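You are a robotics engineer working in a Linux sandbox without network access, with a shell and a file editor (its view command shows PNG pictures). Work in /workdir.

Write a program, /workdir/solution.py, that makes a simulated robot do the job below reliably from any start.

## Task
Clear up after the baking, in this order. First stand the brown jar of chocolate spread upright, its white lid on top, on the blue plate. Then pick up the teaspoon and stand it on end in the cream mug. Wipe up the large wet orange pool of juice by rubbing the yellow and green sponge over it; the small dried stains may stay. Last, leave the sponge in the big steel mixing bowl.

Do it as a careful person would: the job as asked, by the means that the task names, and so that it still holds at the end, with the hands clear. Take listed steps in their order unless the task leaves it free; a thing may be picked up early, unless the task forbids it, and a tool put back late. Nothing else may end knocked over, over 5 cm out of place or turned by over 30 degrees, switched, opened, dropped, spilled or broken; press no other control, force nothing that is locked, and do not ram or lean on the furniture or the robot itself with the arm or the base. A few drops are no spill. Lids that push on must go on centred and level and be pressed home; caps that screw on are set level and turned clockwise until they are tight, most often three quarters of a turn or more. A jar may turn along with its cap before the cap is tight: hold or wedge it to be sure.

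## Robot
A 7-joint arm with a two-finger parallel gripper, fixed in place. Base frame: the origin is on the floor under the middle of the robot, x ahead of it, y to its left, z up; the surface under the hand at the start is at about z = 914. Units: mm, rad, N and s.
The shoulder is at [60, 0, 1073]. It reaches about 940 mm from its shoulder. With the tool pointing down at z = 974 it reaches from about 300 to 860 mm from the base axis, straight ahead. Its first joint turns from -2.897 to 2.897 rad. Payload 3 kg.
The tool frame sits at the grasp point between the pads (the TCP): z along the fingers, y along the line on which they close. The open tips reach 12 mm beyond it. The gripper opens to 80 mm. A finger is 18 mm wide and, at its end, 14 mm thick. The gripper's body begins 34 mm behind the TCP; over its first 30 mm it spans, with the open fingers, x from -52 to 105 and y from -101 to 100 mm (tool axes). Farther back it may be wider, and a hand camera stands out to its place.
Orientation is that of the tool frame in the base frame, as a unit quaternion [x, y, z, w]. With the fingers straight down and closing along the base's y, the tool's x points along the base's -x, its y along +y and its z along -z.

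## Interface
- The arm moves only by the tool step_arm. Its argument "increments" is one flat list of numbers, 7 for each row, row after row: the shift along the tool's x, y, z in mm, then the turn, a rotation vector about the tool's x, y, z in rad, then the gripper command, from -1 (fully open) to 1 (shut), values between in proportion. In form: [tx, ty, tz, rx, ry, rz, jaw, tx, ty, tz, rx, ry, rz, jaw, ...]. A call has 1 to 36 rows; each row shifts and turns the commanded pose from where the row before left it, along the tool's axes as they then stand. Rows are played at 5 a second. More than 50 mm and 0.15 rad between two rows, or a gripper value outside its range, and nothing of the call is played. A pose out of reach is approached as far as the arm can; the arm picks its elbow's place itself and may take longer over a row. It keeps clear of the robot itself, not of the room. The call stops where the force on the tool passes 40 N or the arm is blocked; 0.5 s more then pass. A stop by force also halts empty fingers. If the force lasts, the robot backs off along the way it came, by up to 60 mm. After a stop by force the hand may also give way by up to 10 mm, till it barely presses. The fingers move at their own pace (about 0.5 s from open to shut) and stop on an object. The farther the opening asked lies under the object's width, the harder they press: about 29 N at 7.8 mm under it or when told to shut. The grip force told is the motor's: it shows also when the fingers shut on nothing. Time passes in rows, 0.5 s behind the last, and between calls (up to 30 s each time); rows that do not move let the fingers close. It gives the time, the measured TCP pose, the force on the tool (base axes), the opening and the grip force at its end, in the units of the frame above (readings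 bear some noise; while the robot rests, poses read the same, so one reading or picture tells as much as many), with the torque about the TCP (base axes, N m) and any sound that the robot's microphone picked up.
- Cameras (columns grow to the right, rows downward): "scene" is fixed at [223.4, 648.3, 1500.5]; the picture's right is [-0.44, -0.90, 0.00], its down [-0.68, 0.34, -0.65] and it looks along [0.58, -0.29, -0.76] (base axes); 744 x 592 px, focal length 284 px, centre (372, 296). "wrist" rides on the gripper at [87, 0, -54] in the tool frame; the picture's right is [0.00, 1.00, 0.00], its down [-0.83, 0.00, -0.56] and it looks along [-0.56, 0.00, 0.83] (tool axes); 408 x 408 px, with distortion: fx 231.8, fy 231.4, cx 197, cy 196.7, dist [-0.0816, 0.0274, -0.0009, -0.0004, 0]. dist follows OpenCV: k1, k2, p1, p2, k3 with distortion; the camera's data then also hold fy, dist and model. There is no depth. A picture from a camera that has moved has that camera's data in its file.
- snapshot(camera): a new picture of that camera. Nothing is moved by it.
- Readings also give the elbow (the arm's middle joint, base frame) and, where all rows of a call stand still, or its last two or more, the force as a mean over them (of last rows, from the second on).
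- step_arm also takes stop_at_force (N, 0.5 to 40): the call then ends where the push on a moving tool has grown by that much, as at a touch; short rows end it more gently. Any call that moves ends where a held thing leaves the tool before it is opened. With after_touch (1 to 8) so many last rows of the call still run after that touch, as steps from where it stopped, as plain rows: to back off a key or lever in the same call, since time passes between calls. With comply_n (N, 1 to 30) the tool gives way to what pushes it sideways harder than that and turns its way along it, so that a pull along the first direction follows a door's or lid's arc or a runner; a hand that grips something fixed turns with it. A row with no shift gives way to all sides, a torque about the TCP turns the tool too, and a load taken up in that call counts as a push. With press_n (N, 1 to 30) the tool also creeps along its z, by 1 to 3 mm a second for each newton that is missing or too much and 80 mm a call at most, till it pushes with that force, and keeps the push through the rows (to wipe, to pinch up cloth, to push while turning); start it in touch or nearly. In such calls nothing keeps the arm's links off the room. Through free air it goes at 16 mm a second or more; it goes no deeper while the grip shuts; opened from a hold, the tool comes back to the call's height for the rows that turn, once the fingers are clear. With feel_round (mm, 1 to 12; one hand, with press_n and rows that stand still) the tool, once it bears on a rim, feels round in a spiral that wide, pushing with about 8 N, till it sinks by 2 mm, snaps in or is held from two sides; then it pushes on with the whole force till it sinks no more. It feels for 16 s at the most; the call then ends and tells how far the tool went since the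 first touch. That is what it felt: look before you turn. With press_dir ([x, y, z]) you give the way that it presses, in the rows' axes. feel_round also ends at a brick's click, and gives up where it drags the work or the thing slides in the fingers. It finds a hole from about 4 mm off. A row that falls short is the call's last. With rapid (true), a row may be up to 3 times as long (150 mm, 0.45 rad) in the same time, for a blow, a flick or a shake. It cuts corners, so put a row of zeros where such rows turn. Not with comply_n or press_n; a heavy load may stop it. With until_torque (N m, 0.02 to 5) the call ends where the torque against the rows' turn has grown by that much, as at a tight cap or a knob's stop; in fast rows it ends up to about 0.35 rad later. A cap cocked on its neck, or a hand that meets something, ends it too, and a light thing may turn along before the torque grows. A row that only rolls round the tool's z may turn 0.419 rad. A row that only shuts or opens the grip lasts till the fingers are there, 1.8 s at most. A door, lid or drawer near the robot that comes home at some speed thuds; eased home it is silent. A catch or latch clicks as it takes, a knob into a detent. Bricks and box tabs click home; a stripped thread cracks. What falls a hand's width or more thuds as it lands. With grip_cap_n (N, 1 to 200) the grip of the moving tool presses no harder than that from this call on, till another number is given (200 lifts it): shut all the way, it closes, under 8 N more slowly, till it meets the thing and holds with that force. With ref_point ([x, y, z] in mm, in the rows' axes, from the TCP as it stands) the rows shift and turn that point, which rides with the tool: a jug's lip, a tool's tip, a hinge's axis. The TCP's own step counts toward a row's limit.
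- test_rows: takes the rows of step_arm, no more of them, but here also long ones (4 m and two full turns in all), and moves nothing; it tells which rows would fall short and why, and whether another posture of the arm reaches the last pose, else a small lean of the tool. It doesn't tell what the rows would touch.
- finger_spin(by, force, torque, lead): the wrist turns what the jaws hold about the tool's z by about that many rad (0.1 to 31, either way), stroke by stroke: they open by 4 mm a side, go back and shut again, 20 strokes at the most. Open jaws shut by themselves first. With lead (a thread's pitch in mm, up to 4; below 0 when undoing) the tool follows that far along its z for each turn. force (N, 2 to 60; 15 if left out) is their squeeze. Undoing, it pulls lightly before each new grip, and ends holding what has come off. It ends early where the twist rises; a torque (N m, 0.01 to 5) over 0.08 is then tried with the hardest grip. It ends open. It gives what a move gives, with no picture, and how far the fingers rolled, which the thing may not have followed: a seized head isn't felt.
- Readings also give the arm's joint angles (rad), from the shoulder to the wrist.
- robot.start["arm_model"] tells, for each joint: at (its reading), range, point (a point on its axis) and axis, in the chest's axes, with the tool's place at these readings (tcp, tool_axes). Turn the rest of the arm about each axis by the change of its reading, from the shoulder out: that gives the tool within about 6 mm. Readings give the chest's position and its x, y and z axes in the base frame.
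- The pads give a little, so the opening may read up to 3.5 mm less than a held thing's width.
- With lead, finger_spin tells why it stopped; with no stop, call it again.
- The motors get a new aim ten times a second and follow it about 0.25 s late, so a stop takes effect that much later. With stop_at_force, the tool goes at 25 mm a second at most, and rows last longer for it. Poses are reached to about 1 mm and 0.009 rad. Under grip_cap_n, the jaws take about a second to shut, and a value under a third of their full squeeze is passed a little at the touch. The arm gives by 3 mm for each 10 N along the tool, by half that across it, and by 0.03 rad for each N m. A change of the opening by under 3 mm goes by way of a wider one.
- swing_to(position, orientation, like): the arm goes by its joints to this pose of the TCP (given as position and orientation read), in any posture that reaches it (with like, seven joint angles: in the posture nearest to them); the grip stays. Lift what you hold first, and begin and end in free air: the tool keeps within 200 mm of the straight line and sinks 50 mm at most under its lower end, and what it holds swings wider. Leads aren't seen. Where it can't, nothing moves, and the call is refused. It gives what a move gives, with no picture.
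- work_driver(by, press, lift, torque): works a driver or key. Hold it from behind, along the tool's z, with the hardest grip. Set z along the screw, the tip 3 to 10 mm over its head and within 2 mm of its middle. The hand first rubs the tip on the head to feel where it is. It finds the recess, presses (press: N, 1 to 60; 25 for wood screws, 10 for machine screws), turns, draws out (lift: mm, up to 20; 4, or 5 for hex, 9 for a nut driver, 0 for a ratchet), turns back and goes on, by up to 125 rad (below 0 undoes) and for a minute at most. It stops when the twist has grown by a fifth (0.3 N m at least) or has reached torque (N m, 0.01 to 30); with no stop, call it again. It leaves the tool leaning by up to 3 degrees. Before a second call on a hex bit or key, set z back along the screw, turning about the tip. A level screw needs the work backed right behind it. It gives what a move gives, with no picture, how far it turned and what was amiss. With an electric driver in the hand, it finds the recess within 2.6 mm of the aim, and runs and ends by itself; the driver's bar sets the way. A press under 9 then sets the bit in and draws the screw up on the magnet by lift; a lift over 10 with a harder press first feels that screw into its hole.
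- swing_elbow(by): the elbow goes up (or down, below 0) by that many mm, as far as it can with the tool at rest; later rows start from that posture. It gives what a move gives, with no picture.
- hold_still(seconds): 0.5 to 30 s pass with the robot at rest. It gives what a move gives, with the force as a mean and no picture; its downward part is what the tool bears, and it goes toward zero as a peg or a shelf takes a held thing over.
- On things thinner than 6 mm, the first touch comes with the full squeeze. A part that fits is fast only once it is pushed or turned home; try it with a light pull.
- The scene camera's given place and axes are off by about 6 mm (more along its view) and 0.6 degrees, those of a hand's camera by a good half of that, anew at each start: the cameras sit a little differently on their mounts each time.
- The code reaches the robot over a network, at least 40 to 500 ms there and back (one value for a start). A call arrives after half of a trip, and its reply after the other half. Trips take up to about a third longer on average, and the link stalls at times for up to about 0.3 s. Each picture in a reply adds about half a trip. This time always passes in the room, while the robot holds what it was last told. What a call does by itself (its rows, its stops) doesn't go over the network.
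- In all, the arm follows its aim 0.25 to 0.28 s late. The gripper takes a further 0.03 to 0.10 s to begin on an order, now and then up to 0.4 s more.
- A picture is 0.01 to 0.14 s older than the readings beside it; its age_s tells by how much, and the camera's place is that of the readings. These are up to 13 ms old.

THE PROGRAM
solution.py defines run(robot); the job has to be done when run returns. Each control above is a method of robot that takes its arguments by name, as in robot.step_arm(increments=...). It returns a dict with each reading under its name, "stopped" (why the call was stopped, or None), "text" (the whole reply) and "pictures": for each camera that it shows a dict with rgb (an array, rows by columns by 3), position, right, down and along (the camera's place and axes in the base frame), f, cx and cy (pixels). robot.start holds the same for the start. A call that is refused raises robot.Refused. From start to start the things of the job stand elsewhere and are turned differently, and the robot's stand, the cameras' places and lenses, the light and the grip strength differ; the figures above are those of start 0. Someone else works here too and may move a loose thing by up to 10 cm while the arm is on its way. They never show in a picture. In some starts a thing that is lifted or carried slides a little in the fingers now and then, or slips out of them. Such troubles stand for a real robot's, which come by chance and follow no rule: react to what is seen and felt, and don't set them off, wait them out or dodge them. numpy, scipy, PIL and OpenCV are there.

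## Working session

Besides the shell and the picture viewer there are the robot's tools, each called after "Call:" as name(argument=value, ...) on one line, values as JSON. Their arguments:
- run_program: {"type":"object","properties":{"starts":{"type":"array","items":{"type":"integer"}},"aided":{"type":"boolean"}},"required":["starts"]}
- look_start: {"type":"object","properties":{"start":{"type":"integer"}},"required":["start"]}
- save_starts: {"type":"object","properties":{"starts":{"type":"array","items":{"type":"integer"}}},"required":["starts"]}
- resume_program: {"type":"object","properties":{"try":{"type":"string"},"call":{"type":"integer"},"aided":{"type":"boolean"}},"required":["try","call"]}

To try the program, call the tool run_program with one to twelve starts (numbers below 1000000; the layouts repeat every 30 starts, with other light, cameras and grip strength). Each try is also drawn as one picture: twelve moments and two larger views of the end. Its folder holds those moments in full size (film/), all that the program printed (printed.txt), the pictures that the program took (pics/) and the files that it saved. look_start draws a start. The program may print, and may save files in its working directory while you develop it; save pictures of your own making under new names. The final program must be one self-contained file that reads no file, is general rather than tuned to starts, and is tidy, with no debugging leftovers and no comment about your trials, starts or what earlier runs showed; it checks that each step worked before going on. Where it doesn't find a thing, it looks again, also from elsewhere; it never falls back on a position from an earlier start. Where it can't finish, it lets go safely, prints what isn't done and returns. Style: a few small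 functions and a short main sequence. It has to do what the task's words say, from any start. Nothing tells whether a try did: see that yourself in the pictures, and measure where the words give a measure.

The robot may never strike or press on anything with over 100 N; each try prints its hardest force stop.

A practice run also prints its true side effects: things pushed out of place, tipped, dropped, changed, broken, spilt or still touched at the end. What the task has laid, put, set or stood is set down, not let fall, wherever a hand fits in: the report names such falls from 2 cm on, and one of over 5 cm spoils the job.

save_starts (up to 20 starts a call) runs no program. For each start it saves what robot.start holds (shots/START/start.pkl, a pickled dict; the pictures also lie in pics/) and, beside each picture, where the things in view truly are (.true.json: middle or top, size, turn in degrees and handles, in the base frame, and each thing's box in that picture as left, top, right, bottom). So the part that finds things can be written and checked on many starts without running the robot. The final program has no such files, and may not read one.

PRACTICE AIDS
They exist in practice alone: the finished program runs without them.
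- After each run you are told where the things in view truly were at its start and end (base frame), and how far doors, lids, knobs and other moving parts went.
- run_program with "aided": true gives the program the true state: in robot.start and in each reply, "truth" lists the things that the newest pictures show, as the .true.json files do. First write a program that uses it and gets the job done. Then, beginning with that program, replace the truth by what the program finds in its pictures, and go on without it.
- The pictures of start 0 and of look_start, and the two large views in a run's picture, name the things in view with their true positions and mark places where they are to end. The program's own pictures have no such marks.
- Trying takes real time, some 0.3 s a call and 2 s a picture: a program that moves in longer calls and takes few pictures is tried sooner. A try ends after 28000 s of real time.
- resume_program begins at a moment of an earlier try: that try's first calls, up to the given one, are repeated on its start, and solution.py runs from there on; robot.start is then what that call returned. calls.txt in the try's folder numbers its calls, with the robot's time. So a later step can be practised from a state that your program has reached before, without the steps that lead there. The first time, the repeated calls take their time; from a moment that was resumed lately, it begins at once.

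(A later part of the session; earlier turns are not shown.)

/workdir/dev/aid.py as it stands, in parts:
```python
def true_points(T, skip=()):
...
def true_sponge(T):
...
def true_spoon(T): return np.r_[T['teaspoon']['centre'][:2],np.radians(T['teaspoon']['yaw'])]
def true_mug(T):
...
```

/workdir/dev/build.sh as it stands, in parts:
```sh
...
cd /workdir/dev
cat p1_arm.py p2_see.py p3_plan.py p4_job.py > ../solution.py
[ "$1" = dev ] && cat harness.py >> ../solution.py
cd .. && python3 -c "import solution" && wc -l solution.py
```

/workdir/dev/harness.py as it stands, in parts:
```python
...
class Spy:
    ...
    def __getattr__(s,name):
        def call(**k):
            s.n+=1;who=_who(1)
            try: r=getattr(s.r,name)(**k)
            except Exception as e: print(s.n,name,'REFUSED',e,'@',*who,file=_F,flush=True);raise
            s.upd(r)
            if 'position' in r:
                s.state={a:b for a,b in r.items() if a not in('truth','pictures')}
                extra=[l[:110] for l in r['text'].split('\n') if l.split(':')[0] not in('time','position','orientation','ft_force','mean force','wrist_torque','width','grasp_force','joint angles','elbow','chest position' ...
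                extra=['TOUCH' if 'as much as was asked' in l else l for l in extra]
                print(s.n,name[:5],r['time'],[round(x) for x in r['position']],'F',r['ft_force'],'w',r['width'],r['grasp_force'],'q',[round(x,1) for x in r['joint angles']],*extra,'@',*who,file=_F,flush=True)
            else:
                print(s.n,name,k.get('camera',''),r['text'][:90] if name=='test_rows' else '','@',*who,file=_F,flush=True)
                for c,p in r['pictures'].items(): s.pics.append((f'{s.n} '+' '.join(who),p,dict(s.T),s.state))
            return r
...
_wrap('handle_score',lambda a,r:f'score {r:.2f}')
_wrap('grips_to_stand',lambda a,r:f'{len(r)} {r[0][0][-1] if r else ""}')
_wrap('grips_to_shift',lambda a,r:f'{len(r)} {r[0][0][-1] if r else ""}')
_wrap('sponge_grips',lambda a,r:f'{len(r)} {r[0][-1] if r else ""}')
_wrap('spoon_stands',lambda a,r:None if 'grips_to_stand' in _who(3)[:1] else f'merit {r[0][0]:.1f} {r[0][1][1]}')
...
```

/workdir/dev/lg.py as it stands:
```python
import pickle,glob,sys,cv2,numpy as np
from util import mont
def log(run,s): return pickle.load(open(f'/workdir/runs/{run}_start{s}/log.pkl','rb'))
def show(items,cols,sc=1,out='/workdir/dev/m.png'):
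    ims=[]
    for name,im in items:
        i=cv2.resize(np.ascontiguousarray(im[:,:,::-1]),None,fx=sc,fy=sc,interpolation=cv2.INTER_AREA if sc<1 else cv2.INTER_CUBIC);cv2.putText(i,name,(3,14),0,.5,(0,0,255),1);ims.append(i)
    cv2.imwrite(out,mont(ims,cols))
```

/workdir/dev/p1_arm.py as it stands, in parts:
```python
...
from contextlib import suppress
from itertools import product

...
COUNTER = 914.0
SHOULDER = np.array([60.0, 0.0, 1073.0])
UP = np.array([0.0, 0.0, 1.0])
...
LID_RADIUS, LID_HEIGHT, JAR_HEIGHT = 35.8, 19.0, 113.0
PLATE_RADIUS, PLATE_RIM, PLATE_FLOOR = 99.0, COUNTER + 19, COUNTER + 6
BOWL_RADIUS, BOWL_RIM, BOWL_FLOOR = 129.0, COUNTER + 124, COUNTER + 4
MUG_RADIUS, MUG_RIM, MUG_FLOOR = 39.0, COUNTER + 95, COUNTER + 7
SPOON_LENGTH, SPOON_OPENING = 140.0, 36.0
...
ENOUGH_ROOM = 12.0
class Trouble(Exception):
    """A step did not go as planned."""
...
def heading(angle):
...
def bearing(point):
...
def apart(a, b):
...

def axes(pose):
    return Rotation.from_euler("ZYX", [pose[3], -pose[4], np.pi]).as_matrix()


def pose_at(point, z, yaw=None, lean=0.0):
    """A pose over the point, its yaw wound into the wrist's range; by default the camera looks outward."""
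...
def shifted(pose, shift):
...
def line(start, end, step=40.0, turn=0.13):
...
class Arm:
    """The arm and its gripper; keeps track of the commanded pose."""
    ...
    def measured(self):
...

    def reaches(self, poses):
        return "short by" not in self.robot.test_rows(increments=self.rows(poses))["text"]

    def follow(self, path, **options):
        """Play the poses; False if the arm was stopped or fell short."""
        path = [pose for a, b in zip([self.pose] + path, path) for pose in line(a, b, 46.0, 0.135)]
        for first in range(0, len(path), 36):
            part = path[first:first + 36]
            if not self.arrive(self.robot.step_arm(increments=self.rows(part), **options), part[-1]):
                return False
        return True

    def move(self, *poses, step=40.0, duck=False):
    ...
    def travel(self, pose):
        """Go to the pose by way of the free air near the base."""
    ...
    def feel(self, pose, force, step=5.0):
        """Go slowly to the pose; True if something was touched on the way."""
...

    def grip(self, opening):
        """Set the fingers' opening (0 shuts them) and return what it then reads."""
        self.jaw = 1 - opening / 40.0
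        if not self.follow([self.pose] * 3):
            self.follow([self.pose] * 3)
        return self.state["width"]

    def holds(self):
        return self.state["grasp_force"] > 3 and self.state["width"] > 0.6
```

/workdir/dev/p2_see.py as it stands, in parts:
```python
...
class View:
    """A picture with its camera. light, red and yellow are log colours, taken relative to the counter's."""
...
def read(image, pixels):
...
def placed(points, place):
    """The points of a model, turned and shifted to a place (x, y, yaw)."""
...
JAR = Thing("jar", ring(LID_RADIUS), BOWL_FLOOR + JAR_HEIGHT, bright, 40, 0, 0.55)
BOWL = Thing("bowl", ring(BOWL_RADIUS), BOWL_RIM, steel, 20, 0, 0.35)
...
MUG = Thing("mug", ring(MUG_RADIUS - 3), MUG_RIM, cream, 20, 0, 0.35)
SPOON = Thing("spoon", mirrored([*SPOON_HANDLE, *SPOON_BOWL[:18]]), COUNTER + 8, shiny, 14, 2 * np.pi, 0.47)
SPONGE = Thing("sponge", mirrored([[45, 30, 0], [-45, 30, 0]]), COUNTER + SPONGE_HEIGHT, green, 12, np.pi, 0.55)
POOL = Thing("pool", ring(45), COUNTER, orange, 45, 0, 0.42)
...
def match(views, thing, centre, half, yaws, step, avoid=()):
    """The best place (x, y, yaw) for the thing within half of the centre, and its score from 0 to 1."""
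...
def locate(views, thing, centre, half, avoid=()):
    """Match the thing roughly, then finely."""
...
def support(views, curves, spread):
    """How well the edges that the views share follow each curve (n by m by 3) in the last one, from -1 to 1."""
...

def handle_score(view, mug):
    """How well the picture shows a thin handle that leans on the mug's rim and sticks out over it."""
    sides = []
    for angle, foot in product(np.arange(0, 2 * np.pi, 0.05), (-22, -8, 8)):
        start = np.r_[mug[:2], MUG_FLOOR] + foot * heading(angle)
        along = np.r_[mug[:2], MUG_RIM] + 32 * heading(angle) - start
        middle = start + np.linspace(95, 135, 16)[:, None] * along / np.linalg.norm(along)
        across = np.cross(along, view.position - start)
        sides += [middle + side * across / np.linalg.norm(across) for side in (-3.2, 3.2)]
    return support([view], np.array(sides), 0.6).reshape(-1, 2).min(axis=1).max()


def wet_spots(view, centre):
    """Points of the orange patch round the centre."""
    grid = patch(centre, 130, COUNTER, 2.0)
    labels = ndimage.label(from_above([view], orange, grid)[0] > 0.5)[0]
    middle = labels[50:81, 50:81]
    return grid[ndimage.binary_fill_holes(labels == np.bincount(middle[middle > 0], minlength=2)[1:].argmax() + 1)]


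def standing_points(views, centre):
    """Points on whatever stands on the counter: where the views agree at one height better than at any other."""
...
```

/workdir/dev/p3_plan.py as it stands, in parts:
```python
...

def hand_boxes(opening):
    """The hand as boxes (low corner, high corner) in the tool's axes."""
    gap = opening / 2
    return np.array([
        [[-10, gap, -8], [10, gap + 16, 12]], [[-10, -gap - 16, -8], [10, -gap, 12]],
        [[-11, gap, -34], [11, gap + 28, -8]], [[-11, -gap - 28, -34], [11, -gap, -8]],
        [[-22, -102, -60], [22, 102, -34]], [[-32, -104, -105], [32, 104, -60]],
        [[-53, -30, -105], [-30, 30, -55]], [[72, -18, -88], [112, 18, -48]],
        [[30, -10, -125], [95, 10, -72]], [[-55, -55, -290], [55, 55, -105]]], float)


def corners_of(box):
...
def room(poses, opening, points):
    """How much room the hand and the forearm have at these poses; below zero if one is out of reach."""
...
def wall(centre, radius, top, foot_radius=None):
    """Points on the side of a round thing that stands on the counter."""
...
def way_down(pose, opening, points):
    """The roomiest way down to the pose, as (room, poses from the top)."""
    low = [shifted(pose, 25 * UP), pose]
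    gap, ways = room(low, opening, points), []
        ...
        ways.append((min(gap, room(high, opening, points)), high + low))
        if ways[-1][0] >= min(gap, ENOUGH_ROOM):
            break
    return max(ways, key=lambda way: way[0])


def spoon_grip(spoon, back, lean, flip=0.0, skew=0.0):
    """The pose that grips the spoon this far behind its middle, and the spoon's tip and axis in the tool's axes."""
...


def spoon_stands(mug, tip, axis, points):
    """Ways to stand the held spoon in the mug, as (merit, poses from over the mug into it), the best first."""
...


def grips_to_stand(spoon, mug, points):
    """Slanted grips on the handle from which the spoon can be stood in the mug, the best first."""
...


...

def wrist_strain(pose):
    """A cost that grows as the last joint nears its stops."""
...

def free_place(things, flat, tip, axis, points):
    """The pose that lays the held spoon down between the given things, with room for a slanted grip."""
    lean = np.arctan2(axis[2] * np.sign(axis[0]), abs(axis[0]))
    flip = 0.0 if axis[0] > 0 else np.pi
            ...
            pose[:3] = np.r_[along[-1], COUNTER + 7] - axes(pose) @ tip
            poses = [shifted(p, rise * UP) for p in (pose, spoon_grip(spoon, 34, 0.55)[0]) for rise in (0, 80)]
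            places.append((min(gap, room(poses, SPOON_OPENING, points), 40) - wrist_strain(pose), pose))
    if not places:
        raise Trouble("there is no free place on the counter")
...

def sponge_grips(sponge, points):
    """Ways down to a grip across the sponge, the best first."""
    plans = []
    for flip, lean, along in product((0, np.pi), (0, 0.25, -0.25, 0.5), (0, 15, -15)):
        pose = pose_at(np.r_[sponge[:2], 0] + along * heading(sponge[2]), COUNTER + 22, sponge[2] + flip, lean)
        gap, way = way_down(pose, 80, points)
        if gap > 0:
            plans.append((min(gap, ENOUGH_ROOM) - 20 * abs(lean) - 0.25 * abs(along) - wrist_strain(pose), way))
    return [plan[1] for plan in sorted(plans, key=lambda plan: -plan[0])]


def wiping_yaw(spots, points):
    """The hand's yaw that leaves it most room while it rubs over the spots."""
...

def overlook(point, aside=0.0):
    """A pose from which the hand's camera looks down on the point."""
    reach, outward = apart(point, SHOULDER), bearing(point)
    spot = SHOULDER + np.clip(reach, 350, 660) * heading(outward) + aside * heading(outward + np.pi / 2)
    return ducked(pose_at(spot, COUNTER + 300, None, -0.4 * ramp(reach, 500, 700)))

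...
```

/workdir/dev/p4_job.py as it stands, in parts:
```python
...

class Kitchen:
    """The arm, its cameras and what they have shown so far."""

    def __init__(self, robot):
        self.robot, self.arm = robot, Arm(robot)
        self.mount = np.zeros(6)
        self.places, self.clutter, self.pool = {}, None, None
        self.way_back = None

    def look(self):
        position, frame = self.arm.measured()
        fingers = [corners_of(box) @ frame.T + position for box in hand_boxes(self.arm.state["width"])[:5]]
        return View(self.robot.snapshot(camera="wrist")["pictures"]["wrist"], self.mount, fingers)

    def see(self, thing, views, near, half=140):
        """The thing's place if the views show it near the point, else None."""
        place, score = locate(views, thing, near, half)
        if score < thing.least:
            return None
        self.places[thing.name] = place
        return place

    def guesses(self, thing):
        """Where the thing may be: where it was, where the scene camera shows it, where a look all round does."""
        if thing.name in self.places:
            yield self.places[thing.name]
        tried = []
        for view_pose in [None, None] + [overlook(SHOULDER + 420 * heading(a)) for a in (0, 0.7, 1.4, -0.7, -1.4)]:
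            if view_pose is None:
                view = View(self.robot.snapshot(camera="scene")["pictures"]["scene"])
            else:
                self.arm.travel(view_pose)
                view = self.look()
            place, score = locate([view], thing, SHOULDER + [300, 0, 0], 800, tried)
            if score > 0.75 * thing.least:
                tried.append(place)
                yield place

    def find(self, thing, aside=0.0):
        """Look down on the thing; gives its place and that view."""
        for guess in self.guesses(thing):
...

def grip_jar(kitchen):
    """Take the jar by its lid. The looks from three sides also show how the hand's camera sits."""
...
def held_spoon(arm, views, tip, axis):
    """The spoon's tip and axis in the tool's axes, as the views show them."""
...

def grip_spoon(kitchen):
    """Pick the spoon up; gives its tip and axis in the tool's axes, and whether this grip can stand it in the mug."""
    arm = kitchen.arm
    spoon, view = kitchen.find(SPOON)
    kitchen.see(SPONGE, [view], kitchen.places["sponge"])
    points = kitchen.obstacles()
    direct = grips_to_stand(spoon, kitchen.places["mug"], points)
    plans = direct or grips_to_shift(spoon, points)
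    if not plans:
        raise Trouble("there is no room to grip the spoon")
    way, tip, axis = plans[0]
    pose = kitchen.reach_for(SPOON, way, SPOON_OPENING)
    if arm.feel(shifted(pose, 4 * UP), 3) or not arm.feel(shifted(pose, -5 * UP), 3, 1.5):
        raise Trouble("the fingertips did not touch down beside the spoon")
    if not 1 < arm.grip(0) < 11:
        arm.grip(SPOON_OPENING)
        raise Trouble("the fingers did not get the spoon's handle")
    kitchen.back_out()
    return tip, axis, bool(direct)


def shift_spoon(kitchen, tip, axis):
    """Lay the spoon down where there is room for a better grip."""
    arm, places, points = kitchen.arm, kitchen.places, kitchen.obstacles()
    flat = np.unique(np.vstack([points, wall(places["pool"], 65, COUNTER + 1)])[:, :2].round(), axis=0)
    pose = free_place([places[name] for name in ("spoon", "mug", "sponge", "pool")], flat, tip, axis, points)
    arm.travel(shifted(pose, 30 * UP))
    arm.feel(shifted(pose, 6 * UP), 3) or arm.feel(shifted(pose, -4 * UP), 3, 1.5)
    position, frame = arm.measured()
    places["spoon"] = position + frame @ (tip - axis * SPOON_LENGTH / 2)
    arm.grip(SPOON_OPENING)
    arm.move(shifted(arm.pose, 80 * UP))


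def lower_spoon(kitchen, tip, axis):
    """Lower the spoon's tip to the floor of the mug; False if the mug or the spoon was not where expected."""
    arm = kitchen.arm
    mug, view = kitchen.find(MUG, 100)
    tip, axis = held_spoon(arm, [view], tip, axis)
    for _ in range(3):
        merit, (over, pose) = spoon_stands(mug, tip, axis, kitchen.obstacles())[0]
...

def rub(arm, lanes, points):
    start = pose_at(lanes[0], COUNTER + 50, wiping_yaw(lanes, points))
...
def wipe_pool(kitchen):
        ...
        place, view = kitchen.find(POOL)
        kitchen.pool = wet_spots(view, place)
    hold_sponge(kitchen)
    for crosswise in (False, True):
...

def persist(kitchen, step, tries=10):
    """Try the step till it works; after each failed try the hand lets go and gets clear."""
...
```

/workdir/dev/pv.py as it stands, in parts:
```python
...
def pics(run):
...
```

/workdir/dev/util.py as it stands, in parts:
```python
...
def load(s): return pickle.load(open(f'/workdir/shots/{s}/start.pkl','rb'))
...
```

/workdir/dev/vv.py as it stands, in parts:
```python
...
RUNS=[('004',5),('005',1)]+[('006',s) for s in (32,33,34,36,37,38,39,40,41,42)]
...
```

```bash
cd /workdir/dev; cat > t18.py <<'E'
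from vv import *
from pv import pics
import glob
def scan(s,seq):
    prev={}
    for T,st in seq:
        for n in('teaspoon','mug','sponge','side plate','choc spread jar','steel mixing bowl'):
            if n in T:
                c=np.array(T[n]['centre'])
                if n in prev and apart(c,prev[n]['centre'])>30 and abs(c[2]-prev[n]['centre'][2])<1.5 and st['width']>20 and st['grasp_force']<2:
                    b=T['steel mixing bowl']['centre']
                    print(s,n,'moved %.0f'%apart(c,prev[n]['centre']),'dyaw',T[n].get('yaw',0)-prev[n].get('yaw',0),'to bowl %.0f -> %.0f'%(apart(prev[n]['centre'],b),apart(c,b)),'mug %.0f'%apart(c,true_mug(T)) if 'mug' in T else '','hand dist %.0f'%np.linalg.norm(c-st['position']))
                prev[n]=T[n]
for r,s in RUNS: scan(s,[(T,st) for tag,p,T,st in log(r,s) if st])
for s in range(101,109): scan(s,[(x[2],x[3]) for x in pics(f'009_start{s}')[0]])
E
python3 t18.py
```

```text
1 teaspoon moved 58 dyaw 1.0 to bowl 223 -> 222 mug 148 hand dist 37
1 teaspoon moved 37 dyaw 0.0 to bowl 222 -> 230 mug 127 hand dist 118
38 teaspoon moved 53 dyaw -5.0 to bowl 321 -> 306 mug 244 hand dist 52
39 teaspoon moved 82 dyaw -1.0 to bowl 243 -> 163 mug 286 hand dist 77
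42 teaspoon moved 83 dyaw 3.0 to bowl 228 -> 238 mug 262 hand dist 84
101 teaspoon moved 62 dyaw 90.0 to bowl 401 -> 345 mug 312 hand dist 293
102 teaspoon moved 86 dyaw -25.0 to bowl 229 -> 305 mug 262 hand dist 294
104 teaspoon moved 42 dyaw 237.0 to bowl 247 -> 276 mug 220 hand dist 293
105 teaspoon moved 141 dyaw 17.0 to bowl 226 -> 289 mug 242 hand dist 294
106 teaspoon moved 53 dyaw -131.0 to bowl 259 -> 290 mug 255 hand dist 293
108 teaspoon moved 49 dyaw 163.0 to bowl 277 -> 325 mug 126 hand dist 270
```

```bash
cd /workdir/dev; python3 - <<'E'
p='p3_plan.py';s=open(p).read()
a=s.index('def spoon_grip(');b=s.index('def spoon_stands(')
s=s[:a]+'''def spoon_grip(spoon, back, lean, points, flip=0.0, skew=0.0):
    """A grip this far behind the spoon's middle; with a skew the closing fingers turn the spoon into line."""
    point = np.r_[spoon[:2], COUNTER + 7] - back * heading(spoon[2])
    tips = 12 * np.cos(lean) + 9 * abs(np.sin(lean))
    pose = pose_at(point, COUNTER + tips + 1, spoon[2] + skew + flip, lean)
    axis = axes(pose).T @ heading(spoon[2] + skew)
    tip = axes(pose).T @ (point - pose[:3]) + (SPOON_LENGTH / 2 + back) * axis
    opening = SPOON_OPENING + 30 * skew ** 2
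    return Grip(*way_down(pose, opening, points), opening, tip, axis)


'''+s[b:]
a=s.index('def grips_to_stand(');b=s.index('def wrist_strain(')
s=s[:a]+'''def best_first(rated):
    return [plan for _, plan in sorted(rated, key=lambda pair: -pair[0])]


def grips_to_stand(spoon, mug, points):
    """Slanted grips on the handle from which the spoon can be stood in the mug, the best first."""
    rated = []
    for lean, back in product((0.7, 0.55, 0.4), (34.0, 42.0)):
        grip = spoon_grip(spoon, back, lean, points)
        if grip.room >= ENOUGH_ROOM:
            merit = spoon_stands(mug, grip.tip, grip.axis, points)[0][0] - wrist_strain(grip.way[-1])
            if merit > 2:
                rated.append((merit + 0.3 * min(grip.room, 30) - 5 * abs(lean - 0.55) - 0.15 * back, grip))
    return best_first(rated)


def grips_to_shift(spoon, points):
    """Any grips that get the spoon out of a tight place, the best first."""
    rated = []
    for askew in (0.0, 0.35, 0.7, 1.0):
        for back, lean, flip, skew in product((28, 45, 15, 0, 56), (0, 0.3, -0.3), (0, np.pi), {askew, -askew}):
            grip = spoon_grip(spoon, back, lean, points, flip, skew)
            strain = 10 * abs(lean) + 12 * askew + 0.2 * abs(back - 32) + wrist_strain(grip.way[-1])
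            if grip.room > 0:
                rated.append((1.5 * min(grip.room, ENOUGH_ROOM + 3) - strain, grip))
        if any(grip.room > ENOUGH_ROOM for _, grip in rated):
            break
    return best_first(rated)


'''+s[b:]
s=s.replace('''def hand_boxes(opening):''','''# way leads down to the grip and leaves the hand so much room; tip and axis are the spoon's, in the tool's axes.
Grip = namedtuple("Grip", "room way opening tip axis", defaults=(None, None))


def hand_boxes(opening):''')
s=s.replace("        if ways[-1][0] >= min(gap, ENOUGH_ROOM):","        if gap <= 0 or ways[-1][0] >= min(gap, ENOUGH_ROOM):")
s=s.replace('''            poses = [shifted(p, rise * UP) for p in (pose, spoon_grip(spoon, 34, 0.55)[0]) for rise in (0, 80)]
            places.append((min(gap, room(poses, SPOON_OPENING, points), 40) - wrist_strain(pose), pose))
''','''            gap = min(gap, room([pose, shifted(pose, 80 * UP)], SPOON_OPENING, points), 40)
            places.append((min(gap, spoon_grip(spoon, 34, 0.55, points).room) - wrist_strain(pose), pose))
''')
a=s.index('def sponge_grips(');b=s.index('def wiping_yaw(')
s=s[:a]+'''def sponge_grips(sponge, points):
    """Grips across the sponge, the best first."""
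    rated = []
    for flip, lean, along in product((0, np.pi), (0, 0.25, -0.25, 0.5), (0, 15, -15)):
        pose = pose_at(np.r_[sponge[:2], 0] + along * heading(sponge[2]), COUNTER + 22, sponge[2] + flip, lean)
        grip = Grip(*way_down(pose, 80, points), 80)
        if grip.room > 0:
            rated.append((min(grip.room, ENOUGH_ROOM) - 20 * abs(lean) - 0.25 * abs(along) - wrist_strain(pose), grip))
    return best_first(rated)


'''+s[b:]
s=s.replace("\n\n\n\ndef overlook","\n\n\ndef overlook")
open(p,'w').write(s)
E
cat > t19.py <<'E'
from vv import *
from util import truth
import collections,json,glob
rng=np.random.default_rng(int(sys.argv[1]));res=collections.Counter()
def alltruth(s):
    T={}
    for f in glob.glob(f'/workdir/shots/{s}/pics/*.true.json'):
        d=json.load(open(f));d=d if isinstance(d,list) else d.get('things',d)
        for x in d: T.setdefault(x['name'],x)
    return T
t0=time.time()
for s in range(int(sys.argv[1]),30,2):
    T=alltruth(s)
    if not all(n in T for n in('teaspoon','mug','sponge','steel mixing bowl')): print('skip',s);continue
    P=true_points(T);sp0=true_spoon(T);b=T['steel mixing bowl']['centre'];n=0
    while n<6:
        sp=sp0+rng.uniform(50,100)*heading(rng.uniform(0,7));pts=sp[:2]+np.linspace(-70,70,15)[:,None]*heading(sp[2])[:2]
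        if cKDTree(P[:,:2]).query(pts)[0].min()<20 or np.linalg.norm(pts-b[:2],axis=1).min()<140 or apart(sp,true_sponge(T))<50: continue
        n+=1;g=grips_to_stand(sp,true_mug(T),P);k='direct'
        if not g:
            g=grips_to_shift(sp,P);k='none' if not g else 'skew%.0f %s'%(g[0].opening,'tight' if g[0].room<6 else '')
            if not g or g[0].room<6: print(s,k,'bowl %.0f mug %.0f sponge %.0f'%(apart(sp,b),apart(sp,true_mug(T)),apart(sp,true_sponge(T))))
        res[k]+=1
print(res,time.time()-t0)
E
export OMP_NUM_THREADS=1; python3 t19.py 0 > /tmp/a0 2>&1 & python3 t19.py 1 > /tmp/a1 2>&1; wait; cat /tmp/a0 /tmp/a1 | tail -40
```

```text
6 skew36 tight bowl 325 mug 90 sponge 110
26 skew40 tight bowl 224 mug 215 sponge 275
Counter({'skew36 ': 51, 'direct': 29, 'skew40 ': 4, 'skew51 ': 2, 'skew66 ': 2, 'skew36 tight': 1, 'skew40 tight': 1}) 18.917850017547607
27 skew66 tight bowl 386 mug 91 sponge 166
Counter({'skew36 ': 49, 'direct': 29, 'skew40 ': 7, 'skew51 ': 2, 'skew66 ': 2, 'skew66 tight': 1}) 17.049334287643433
```

```bash
cd /workdir/dev; python3 - <<'E'
p='p2_see.py';s=open(p).read()
a=s.index('def handle_score(');b=s.index('def wet_spots(')
s=s[:a]+'''def handle_score(views, mug):
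    """How well the views show a thin handle that leans on the mug's rim and sticks out over it."""
    handles = []
    for angle, ahead, aside in product(np.arange(0, 2 * np.pi, 0.06), (-24, -12, 0, 12), (-14, 0, 14)):
        foot = np.r_[mug[:2], MUG_FLOOR] + ahead * heading(angle) + aside * heading(angle + np.pi / 2)
        along = np.r_[mug[:2], MUG_RIM] + 32 * heading(angle) - foot
        handles.append(foot + np.linspace(85, 135, 20)[:, None] * along / np.linalg.norm(along))
    return np.mean([support([view], np.array(handles), 1.0) for view in views], axis=0).max()


'''+s[b:]
s=s.replace('shiny, 14, 2 * np.pi, 0.47)','shiny, 14, 2 * np.pi, 0.5)')
open(p,'w').write(s)

p='p1_arm.py';s=open(p).read()
a=s.index('    def reaches(');b=s.index('    def follow(')
s=s[:a]+s[b:]
s=s.rstrip()+"\n"
open(p,'w').write(s)

p='p4_job.py';s=open(p).read()
a=s.index('class Kitchen');b=s.index('def grip_jar(')
s=s[:a]+'''class Kitchen:
    """The arm, its cameras and what they have shown so far."""

    def __init__(self, robot):
        self.robot, self.arm = robot, Arm(robot)
        self.mount = np.zeros(6)
        self.places, self.clutter, self.pool = {}, None, None
        self.way_back, self.failed_grips = None, []
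        self.sides = cycle((0, 100, -100, 40, 140, -60))

    def look(self):
        position, frame = self.arm.measured()
        fingers = [corners_of(box) @ frame.T + position for box in hand_boxes(self.arm.state["width"])[:5]]
        return View(self.robot.snapshot(camera="wrist")["pictures"]["wrist"], self.mount, fingers)

    def sweep(self, outward):
        """Five views of the counter in one direction from the shoulder, and the middle of what they show."""
        views = []
        for reach, rise, turn in SWEEP:
            self.arm.travel(pose_at(SHOULDER + reach * heading(outward + turn), COUNTER + rise, None, -0.1))
            views.append(self.look())
        return views, SHOULDER + 640 * heading(outward)

    def see(self, thing, views, near, half=140):
        """The thing's place if the views show it near the point, else None."""
        place, score = locate(views, thing, near, half)
        if score < thing.least:
            return None
        self.places[thing.name] = place
        return place

    def guesses(self, thing):
        """Where the thing may be: where it was, then where the scene camera and sweeps of the hand show it."""
        if thing.name in self.places:
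            yield self.places[thing.name]
        tried, outward = [], bearing(self.places.get(thing.name, self.arm.pose))
        for turn, from_afar in product((0, -0.6, 0.6, -1.2, 1.2), (True, False)):
            if not from_afar:
                views, centre = self.sweep(np.clip(outward + turn, -1.4, 1.9))
                place, score = locate(views, thing, centre, 400, tried)
            elif thing.name in SEEN_FROM_AFAR:
                view = View(self.robot.snapshot(camera="scene")["pictures"]["scene"])
                place, score = locate([view], thing, SHOULDER + [300, 0, 0], 800, tried)
            else:
                continue
            if score > 0.85 * thing.least:
                tried.append(place)
                yield place

    def find(self, thing, aside=0.0):
        """Look down on the thing; gives its place and that view."""
        for guess in self.guesses(thing):
            for _ in range(2):
                self.arm.travel(overlook(guess, aside))
                view = self.look()
                place = self.see(thing, [view], guess)
                if place is None:
                    break
                if apart(place, guess) < 60:
                    return place, view
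                guess = place
        raise Trouble(f"the {thing.name} is nowhere to be seen")

    def survey(self):
        """Look over the work place, for the things and for the clutter between them."""
        sponge = self.find(SPONGE)[0]
        views, centre = self.sweep(bearing(0.75 * sponge + 0.25 * self.places.get("bowl", sponge)))
        for thing in (SPOON, MUG, POOL):
            self.see(thing._replace(least=0.85 * thing.least), views, centre, 400)
        for thing in (MUG, POOL, BOWL):
            if thing.name not in self.places or thing is MUG:
                self.find(thing)
        self.clutter = standing_points(views, centre)
        for name, radius in (("sponge", 75), ("mug", MUG_RADIUS + 14), ("bowl", BOWL_RADIUS + 15)):
            known = np.linalg.norm(self.clutter[:, :2] - self.places[name][:2], axis=1) < radius
            self.clutter = self.clutter[~known | (name == "sponge") & (self.clutter[:, 2] > SPONGE.z + 10)]

    def obstacles(self, for_spoon):
        """Points on all that the hand must keep clear of, in its work with the spoon or else with the sponge."""
        places = self.places
        points = [self.clutter, wall(places["bowl"], BOWL_RADIUS + 1, BOWL_RIM, 55),
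                  wall(places["plate"], PLATE_RADIUS, PLATE_RIM), wall(places["jar"], LID_RADIUS + 5, JAR.z + 2),
                  wall(places["mug"], MUG_RADIUS, MUG_RIM)]
        if for_spoon:
            points += [wall(end, 35, SPONGE.z) for end in placed([[-17, 0, 0], [17, 0, 0]], places["sponge"])]
        else:
            points.append(wall(places["mug"], MUG_RADIUS + 18, MUG_RIM + 45, 0))
        return np.vstack(points)

    def reach_for(self, thing, grips):
        """Come down to just over the thing by the best grip that has not failed before, and give that grip.

        The hand looks twice on its way whether the thing still lies there.
        """
        arm, place = self.arm, self.places[thing.name]
        if not grips:
            raise Trouble(f"there is no room to grip the {thing.name}")
        grip = min(grips, key=lambda grip: sum(alike(grip.way[-1], pose) for pose in self.failed_grips))
        self.failed_grips.append(grip.way[-1])
        arm.grip(grip.opening)
        arm.travel(grip.way[0])
        seen, score = locate([self.look()], thing, place, 60)
        if score < 0.75 * thing.least or apart(seen, place) > 15 or abs(np.sin(seen[2] - place[2])) > 0.15:
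            raise Trouble(f"the {thing.name} is not where it was")
        way = [shifted(pose, (seen - place) * [1, 1, 0]) for pose in grip.way]
        self.way_back = way[::-1]
        if any(arm.feel(pose, 6) for pose in way[1:-1]):
            raise Trouble(f"the hand met something over the {thing.name}")
        if match([self.look()], thing, seen, 8, seen[2] + np.array([-0.05, 0, 0.05]), 1.5)[1] < 0.45 * thing.least:
            raise Trouble(f"the {thing.name} is no longer under the hand")
        return grip._replace(way=way)

    def lift(self):
        """Lift what has just been gripped."""
        self.failed_grips = self.failed_grips[:-1]
        self.back_out()

    def back_out(self):
        """Leave a low place by the way that led there."""
        self.arm.move(*[pose for pose in self.way_back if pose[2] > self.arm.pose[2] + 5] or [self.arm.pose], step=25)

    def let_go(self):
        """Put what the hand holds back where it was taken, and get the hand clear."""
        arm = self.arm
        if arm.holds():
            if apart(arm.pose, self.way_back[0]) > 10 or arm.pose[2] > self.way_back[-1][2]:
                arm.travel(self.way_back[-1])
            any(arm.feel(pose, 4) for pose in self.way_back[::-1] if pose[2] < arm.pose[2])
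            arm.release(min(80, max(SPOON_OPENING, 2.2 * arm.state["width"])))
        else:
            arm.release(max(30, arm.state["width"]))
        if self.way_back and apart(arm.pose, self.way_back[0]) < 60:
            self.back_out()


'''+s[b:]
a=s.index('def grip_spoon(');b=s.index('def rub(')
s=s[:a]+'''def grip_spoon(kitchen):
    """Pick the spoon up; gives the grip, and whether it can stand the spoon in the mug."""
    arm = kitchen.arm
    spoon, view = kitchen.find(SPOON)
    kitchen.see(SPONGE, [view], kitchen.places["sponge"])
    points = kitchen.obstacles(True)
    direct = grips_to_stand(spoon, kitchen.places["mug"], points)
    grip = kitchen.reach_for(SPOON, direct or grips_to_shift(spoon, points))
    if not arm.touch_down(grip.way[-1]):
        raise Trouble("the fingertips did not touch down beside the spoon")
    for opening in np.arange(grip.opening - 10, 10, -10):
        arm.grip(opening)
    if not 1 < arm.grip(0) < 11:
        arm.release(grip.opening)
        raise Trouble("the fingers did not get the spoon's handle")
    kitchen.lift()
    return grip, bool(direct)


def shift_spoon(kitchen, grip):
    """Lay the spoon down where there is room for a better grip."""
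    arm, places, points = kitchen.arm, kitchen.places, kitchen.obstacles(True)
    flat = np.unique(np.vstack([points, wall(places["pool"], 65, COUNTER + 1)])[:, :2].round(), axis=0)
    pose = free_place([places[name] for name in ("spoon", "mug", "sponge", "pool")], flat, grip, points)
    arm.travel(shifted(pose, 50 * UP))
    arm.touch_down(pose)
    position, frame = arm.measured()
    places["spoon"] = position + frame @ (grip.tip - grip.axis * SPOON_LENGTH / 2)
    arm.release(SPOON_OPENING)
    arm.move(shifted(arm.pose, 80 * UP))


def lower_spoon(kitchen, tip, axis):
    """Lower the spoon's tip to the floor of the mug; False if the mug or the spoon was not where expected."""
    arm = kitchen.arm
    mug, view = kitchen.find(MUG, 100)
    tip, axis = held_spoon(arm, [view], tip, axis)
    for _ in range(3):
        merit, (over, pose) = spoon_stands(mug, tip, axis, kitchen.obstacles(True))[0]
        if merit < -8:
            raise Trouble("there is no room to stand the spoon in the mug")
        arm.move(shifted(over, 30 * UP - 30 * heading(bearing(mug))), duck=True)
        views = [kitchen.look()]
        arm.move(over, duck=True)
        planned, (tip, axis) = tip, held_spoon(arm, views + [kitchen.look()], tip, axis)
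        if np.linalg.norm(tip - planned) < 8:
            break
    kitchen.places["spoon"] = mug
    if not arm.feel((over + pose) / 2, 2.5):
        seen = match([kitchen.look()], MUG, mug, 12, [0.0], 1.5)[1] > 0.55 * MUG.least
        if seen and arm.feel(shifted(pose, -20 * UP), 2.5, 3) and arm.holds() and arm.pose[2] < pose[2] + 18:
            return True
    arm.move(over, step=20)
    return False


def spoon_in_mug(kitchen):
    """Whether the spoon was last had at the mug, and two looks from different sides show its handle there."""
    if apart(kitchen.places.get("spoon", SHOULDER), kitchen.places["mug"]) > MUG_RADIUS:
        return False
    views = [kitchen.find(MUG, next(kitchen.sides))[1] for _ in range(2)]
    return handle_score(views, kitchen.places["mug"]) > 0.3


def stand_spoon_in_mug(kitchen):
    arm = kitchen.arm
    if kitchen.clutter is None:
        kitchen.survey()
    elif spoon_in_mug(kitchen):
        return
    grip, direct = grip_spoon(kitchen)
    if not direct:
        shift_spoon(kitchen, grip)
        grip, direct = grip_spoon(kitchen)
    if not direct or not any(lower_spoon(kitchen, grip.tip, grip.axis) for _ in range(3)):
        raise Trouble("the spoon did not go into the mug")
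    arm.grip(30)
    arm.move(shifted(arm.pose, -70 * axes(arm.pose)[:, 2]), step=15)
    arm.move(shifted(arm.pose, 60 * UP), duck=True)
    if not spoon_in_mug(kitchen):
        raise Trouble("the spoon's handle is not seen over the mug")


def hold_sponge(kitchen):
    arm = kitchen.arm
    if not arm.holds():
        grip = kitchen.reach_for(SPONGE, sponge_grips(kitchen.find(SPONGE)[0], kitchen.obstacles(False)))
        arm.feel(grip.way[-1], 5)
        arm.grip(36)
        kitchen.lift()
    if not arm.holds():
        raise Trouble("the fingers did not get the sponge")


'''+s[b:]
s=s.replace('''        kitchen.pool = wet_spots(view, place)
''','''        spots = wet_spots(view, place)
        if len(spots) < 500:
            raise Trouble("the pool's outline did not show clearly")
        kitchen.pool = spots
''').replace("tries=10","tries=12")
s=s.replace('''class Kitchen:''','''SWEEP = ((380, 325, -0.22), (520, 315, -0.18), (450, 355, 0), (520, 315, 0.18), (380, 325, 0.22))  # reach, rise, turn
SEEN_FROM_AFAR = ("jar", "bowl", "plate", "sponge")


class Kitchen:''')
open(p,'w').write(s)

p='p1_arm.py';s=open(p).read()
s=s.replace("from itertools import product","from itertools import cycle, product")
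s=s.replace('''    def grip(self, opening):''','''    def touch_down(self, pose):
        """Go down till the fingertips touch the counter, which they are expected to at the pose; True if they do."""
        return not self.feel(shifted(pose, 4 * UP), 3) and self.feel(shifted(pose, -5 * UP), 3, 1.5)

    def grip(self, opening):''').replace('''    def holds(self):''','''    def release(self, opening):
        """Open the fingers without scraping their tips over the counter."""
        if self.pose[2] < COUNTER + 20:
            self.move(shifted(self.pose, 2 * UP))
        self.grip(opening)

    def holds(self):''').replace('''def axes(pose):''','''def alike(a, b):
    return apart(a, b) < 6 and np.abs(a - b)[3:].max() < 0.1


def axes(pose):''')
open(p,'w').write(s)
p='p3_plan.py';s=open(p).read()
s=s.replace('''def free_place(things, flat, tip, axis, points):
    """The pose that lays the held spoon down between the given things, with room for a slanted grip."""
''','''def free_place(things, flat, grip, points):
    """The pose that lays the held spoon down between the given things, with room for a slanted grip."""
    tip, axis = grip.tip, grip.axis
''')
open(p,'w').write(s)
p='harness.py';s=open(p).read()
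s=s.replace('{r[0][0][-1] if r else ""}','{(r[0].way[-1],int(r[0].room),r[0].opening) if r else ""}').replace('{r[0][-1] if r else ""}','{(r[0].way[-1],int(r[0].room)) if r else ""}')
s=s.replace("extra=['TOUCH' if","extra=[l for l in extra if not l.startswith('stops so far')];extra=['TOUCH' if")
open(p,'w').write(s)
E
./build.sh dev; cat > t20.py <<'E'
from vv import *
from pv import pics
P,L=pics('008_start101')
K=Kitchen.__new__(Kitchen);K.places=L['places'];K.clutter=L['clutter'];pts=K.obstacles(True);print(len(pts))
for spoon in([393.4,513,5.7],[400.9,530.6,5.97],[400.4,548.6,6.23]):
  for lean in(.7,.55,.4):
    g=spoon_grip(np.array(spoon),34,lean,pts);print(spoon,lean,round(g.room),round(spoon_stands(K.places['mug'],g.tip,g.axis,pts)[0][0],1),round(wrist_strain(g.way[-1]),1))
import matplotlib;matplotlib.use('Agg');import matplotlib.pyplot as plt
plt.figure(figsize=(8,8));o=np.argsort(pts[:,2]);plt.scatter(pts[o,0],pts[o,1],c=pts[o,2],s=4);plt.colorbar();plt.axis('equal');plt.plot(393,513,'r*');plt.plot(*K.places['pool'][:2],'ro');plt.tight_layout();plt.savefig('m.png',dpi=90)
E
python3 t20.py
```

```text
1123 solution.py
10896
[393.4, 513, 5.7] 0.7 15 7.3 0.0
[393.4, 513, 5.7] 0.55 26 7.8 0.0
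[393.4, 513, 5.7] 0.4 36 7.2 0.0
[400.9, 530.6, 5.97] 0.7 0 7.3 0.0
[400.9, 530.6, 5.97] 0.55 5 7.8 0.0
[400.9, 530.6, 5.97] 0.4 14 7.2 0.0
[400.4, 548.6, 6.23] 0.7 0 7.3 0.0
[400.4, 548.6, 6.23] 0.55 0 7.8 0.0
[400.4, 548.6, 6.23] 0.4 0 7.2 0.0Traceback (most recent call last):
  File "/workdir/dev/t20.py", line 8, in <module>
    import matplotlib;matplotlib.use('Agg');import matplotlib.pyplot as plt
    ^^^^^^^^^^^^^^^^^
ModuleNotFoundError: No module named 'matplotlib'
```

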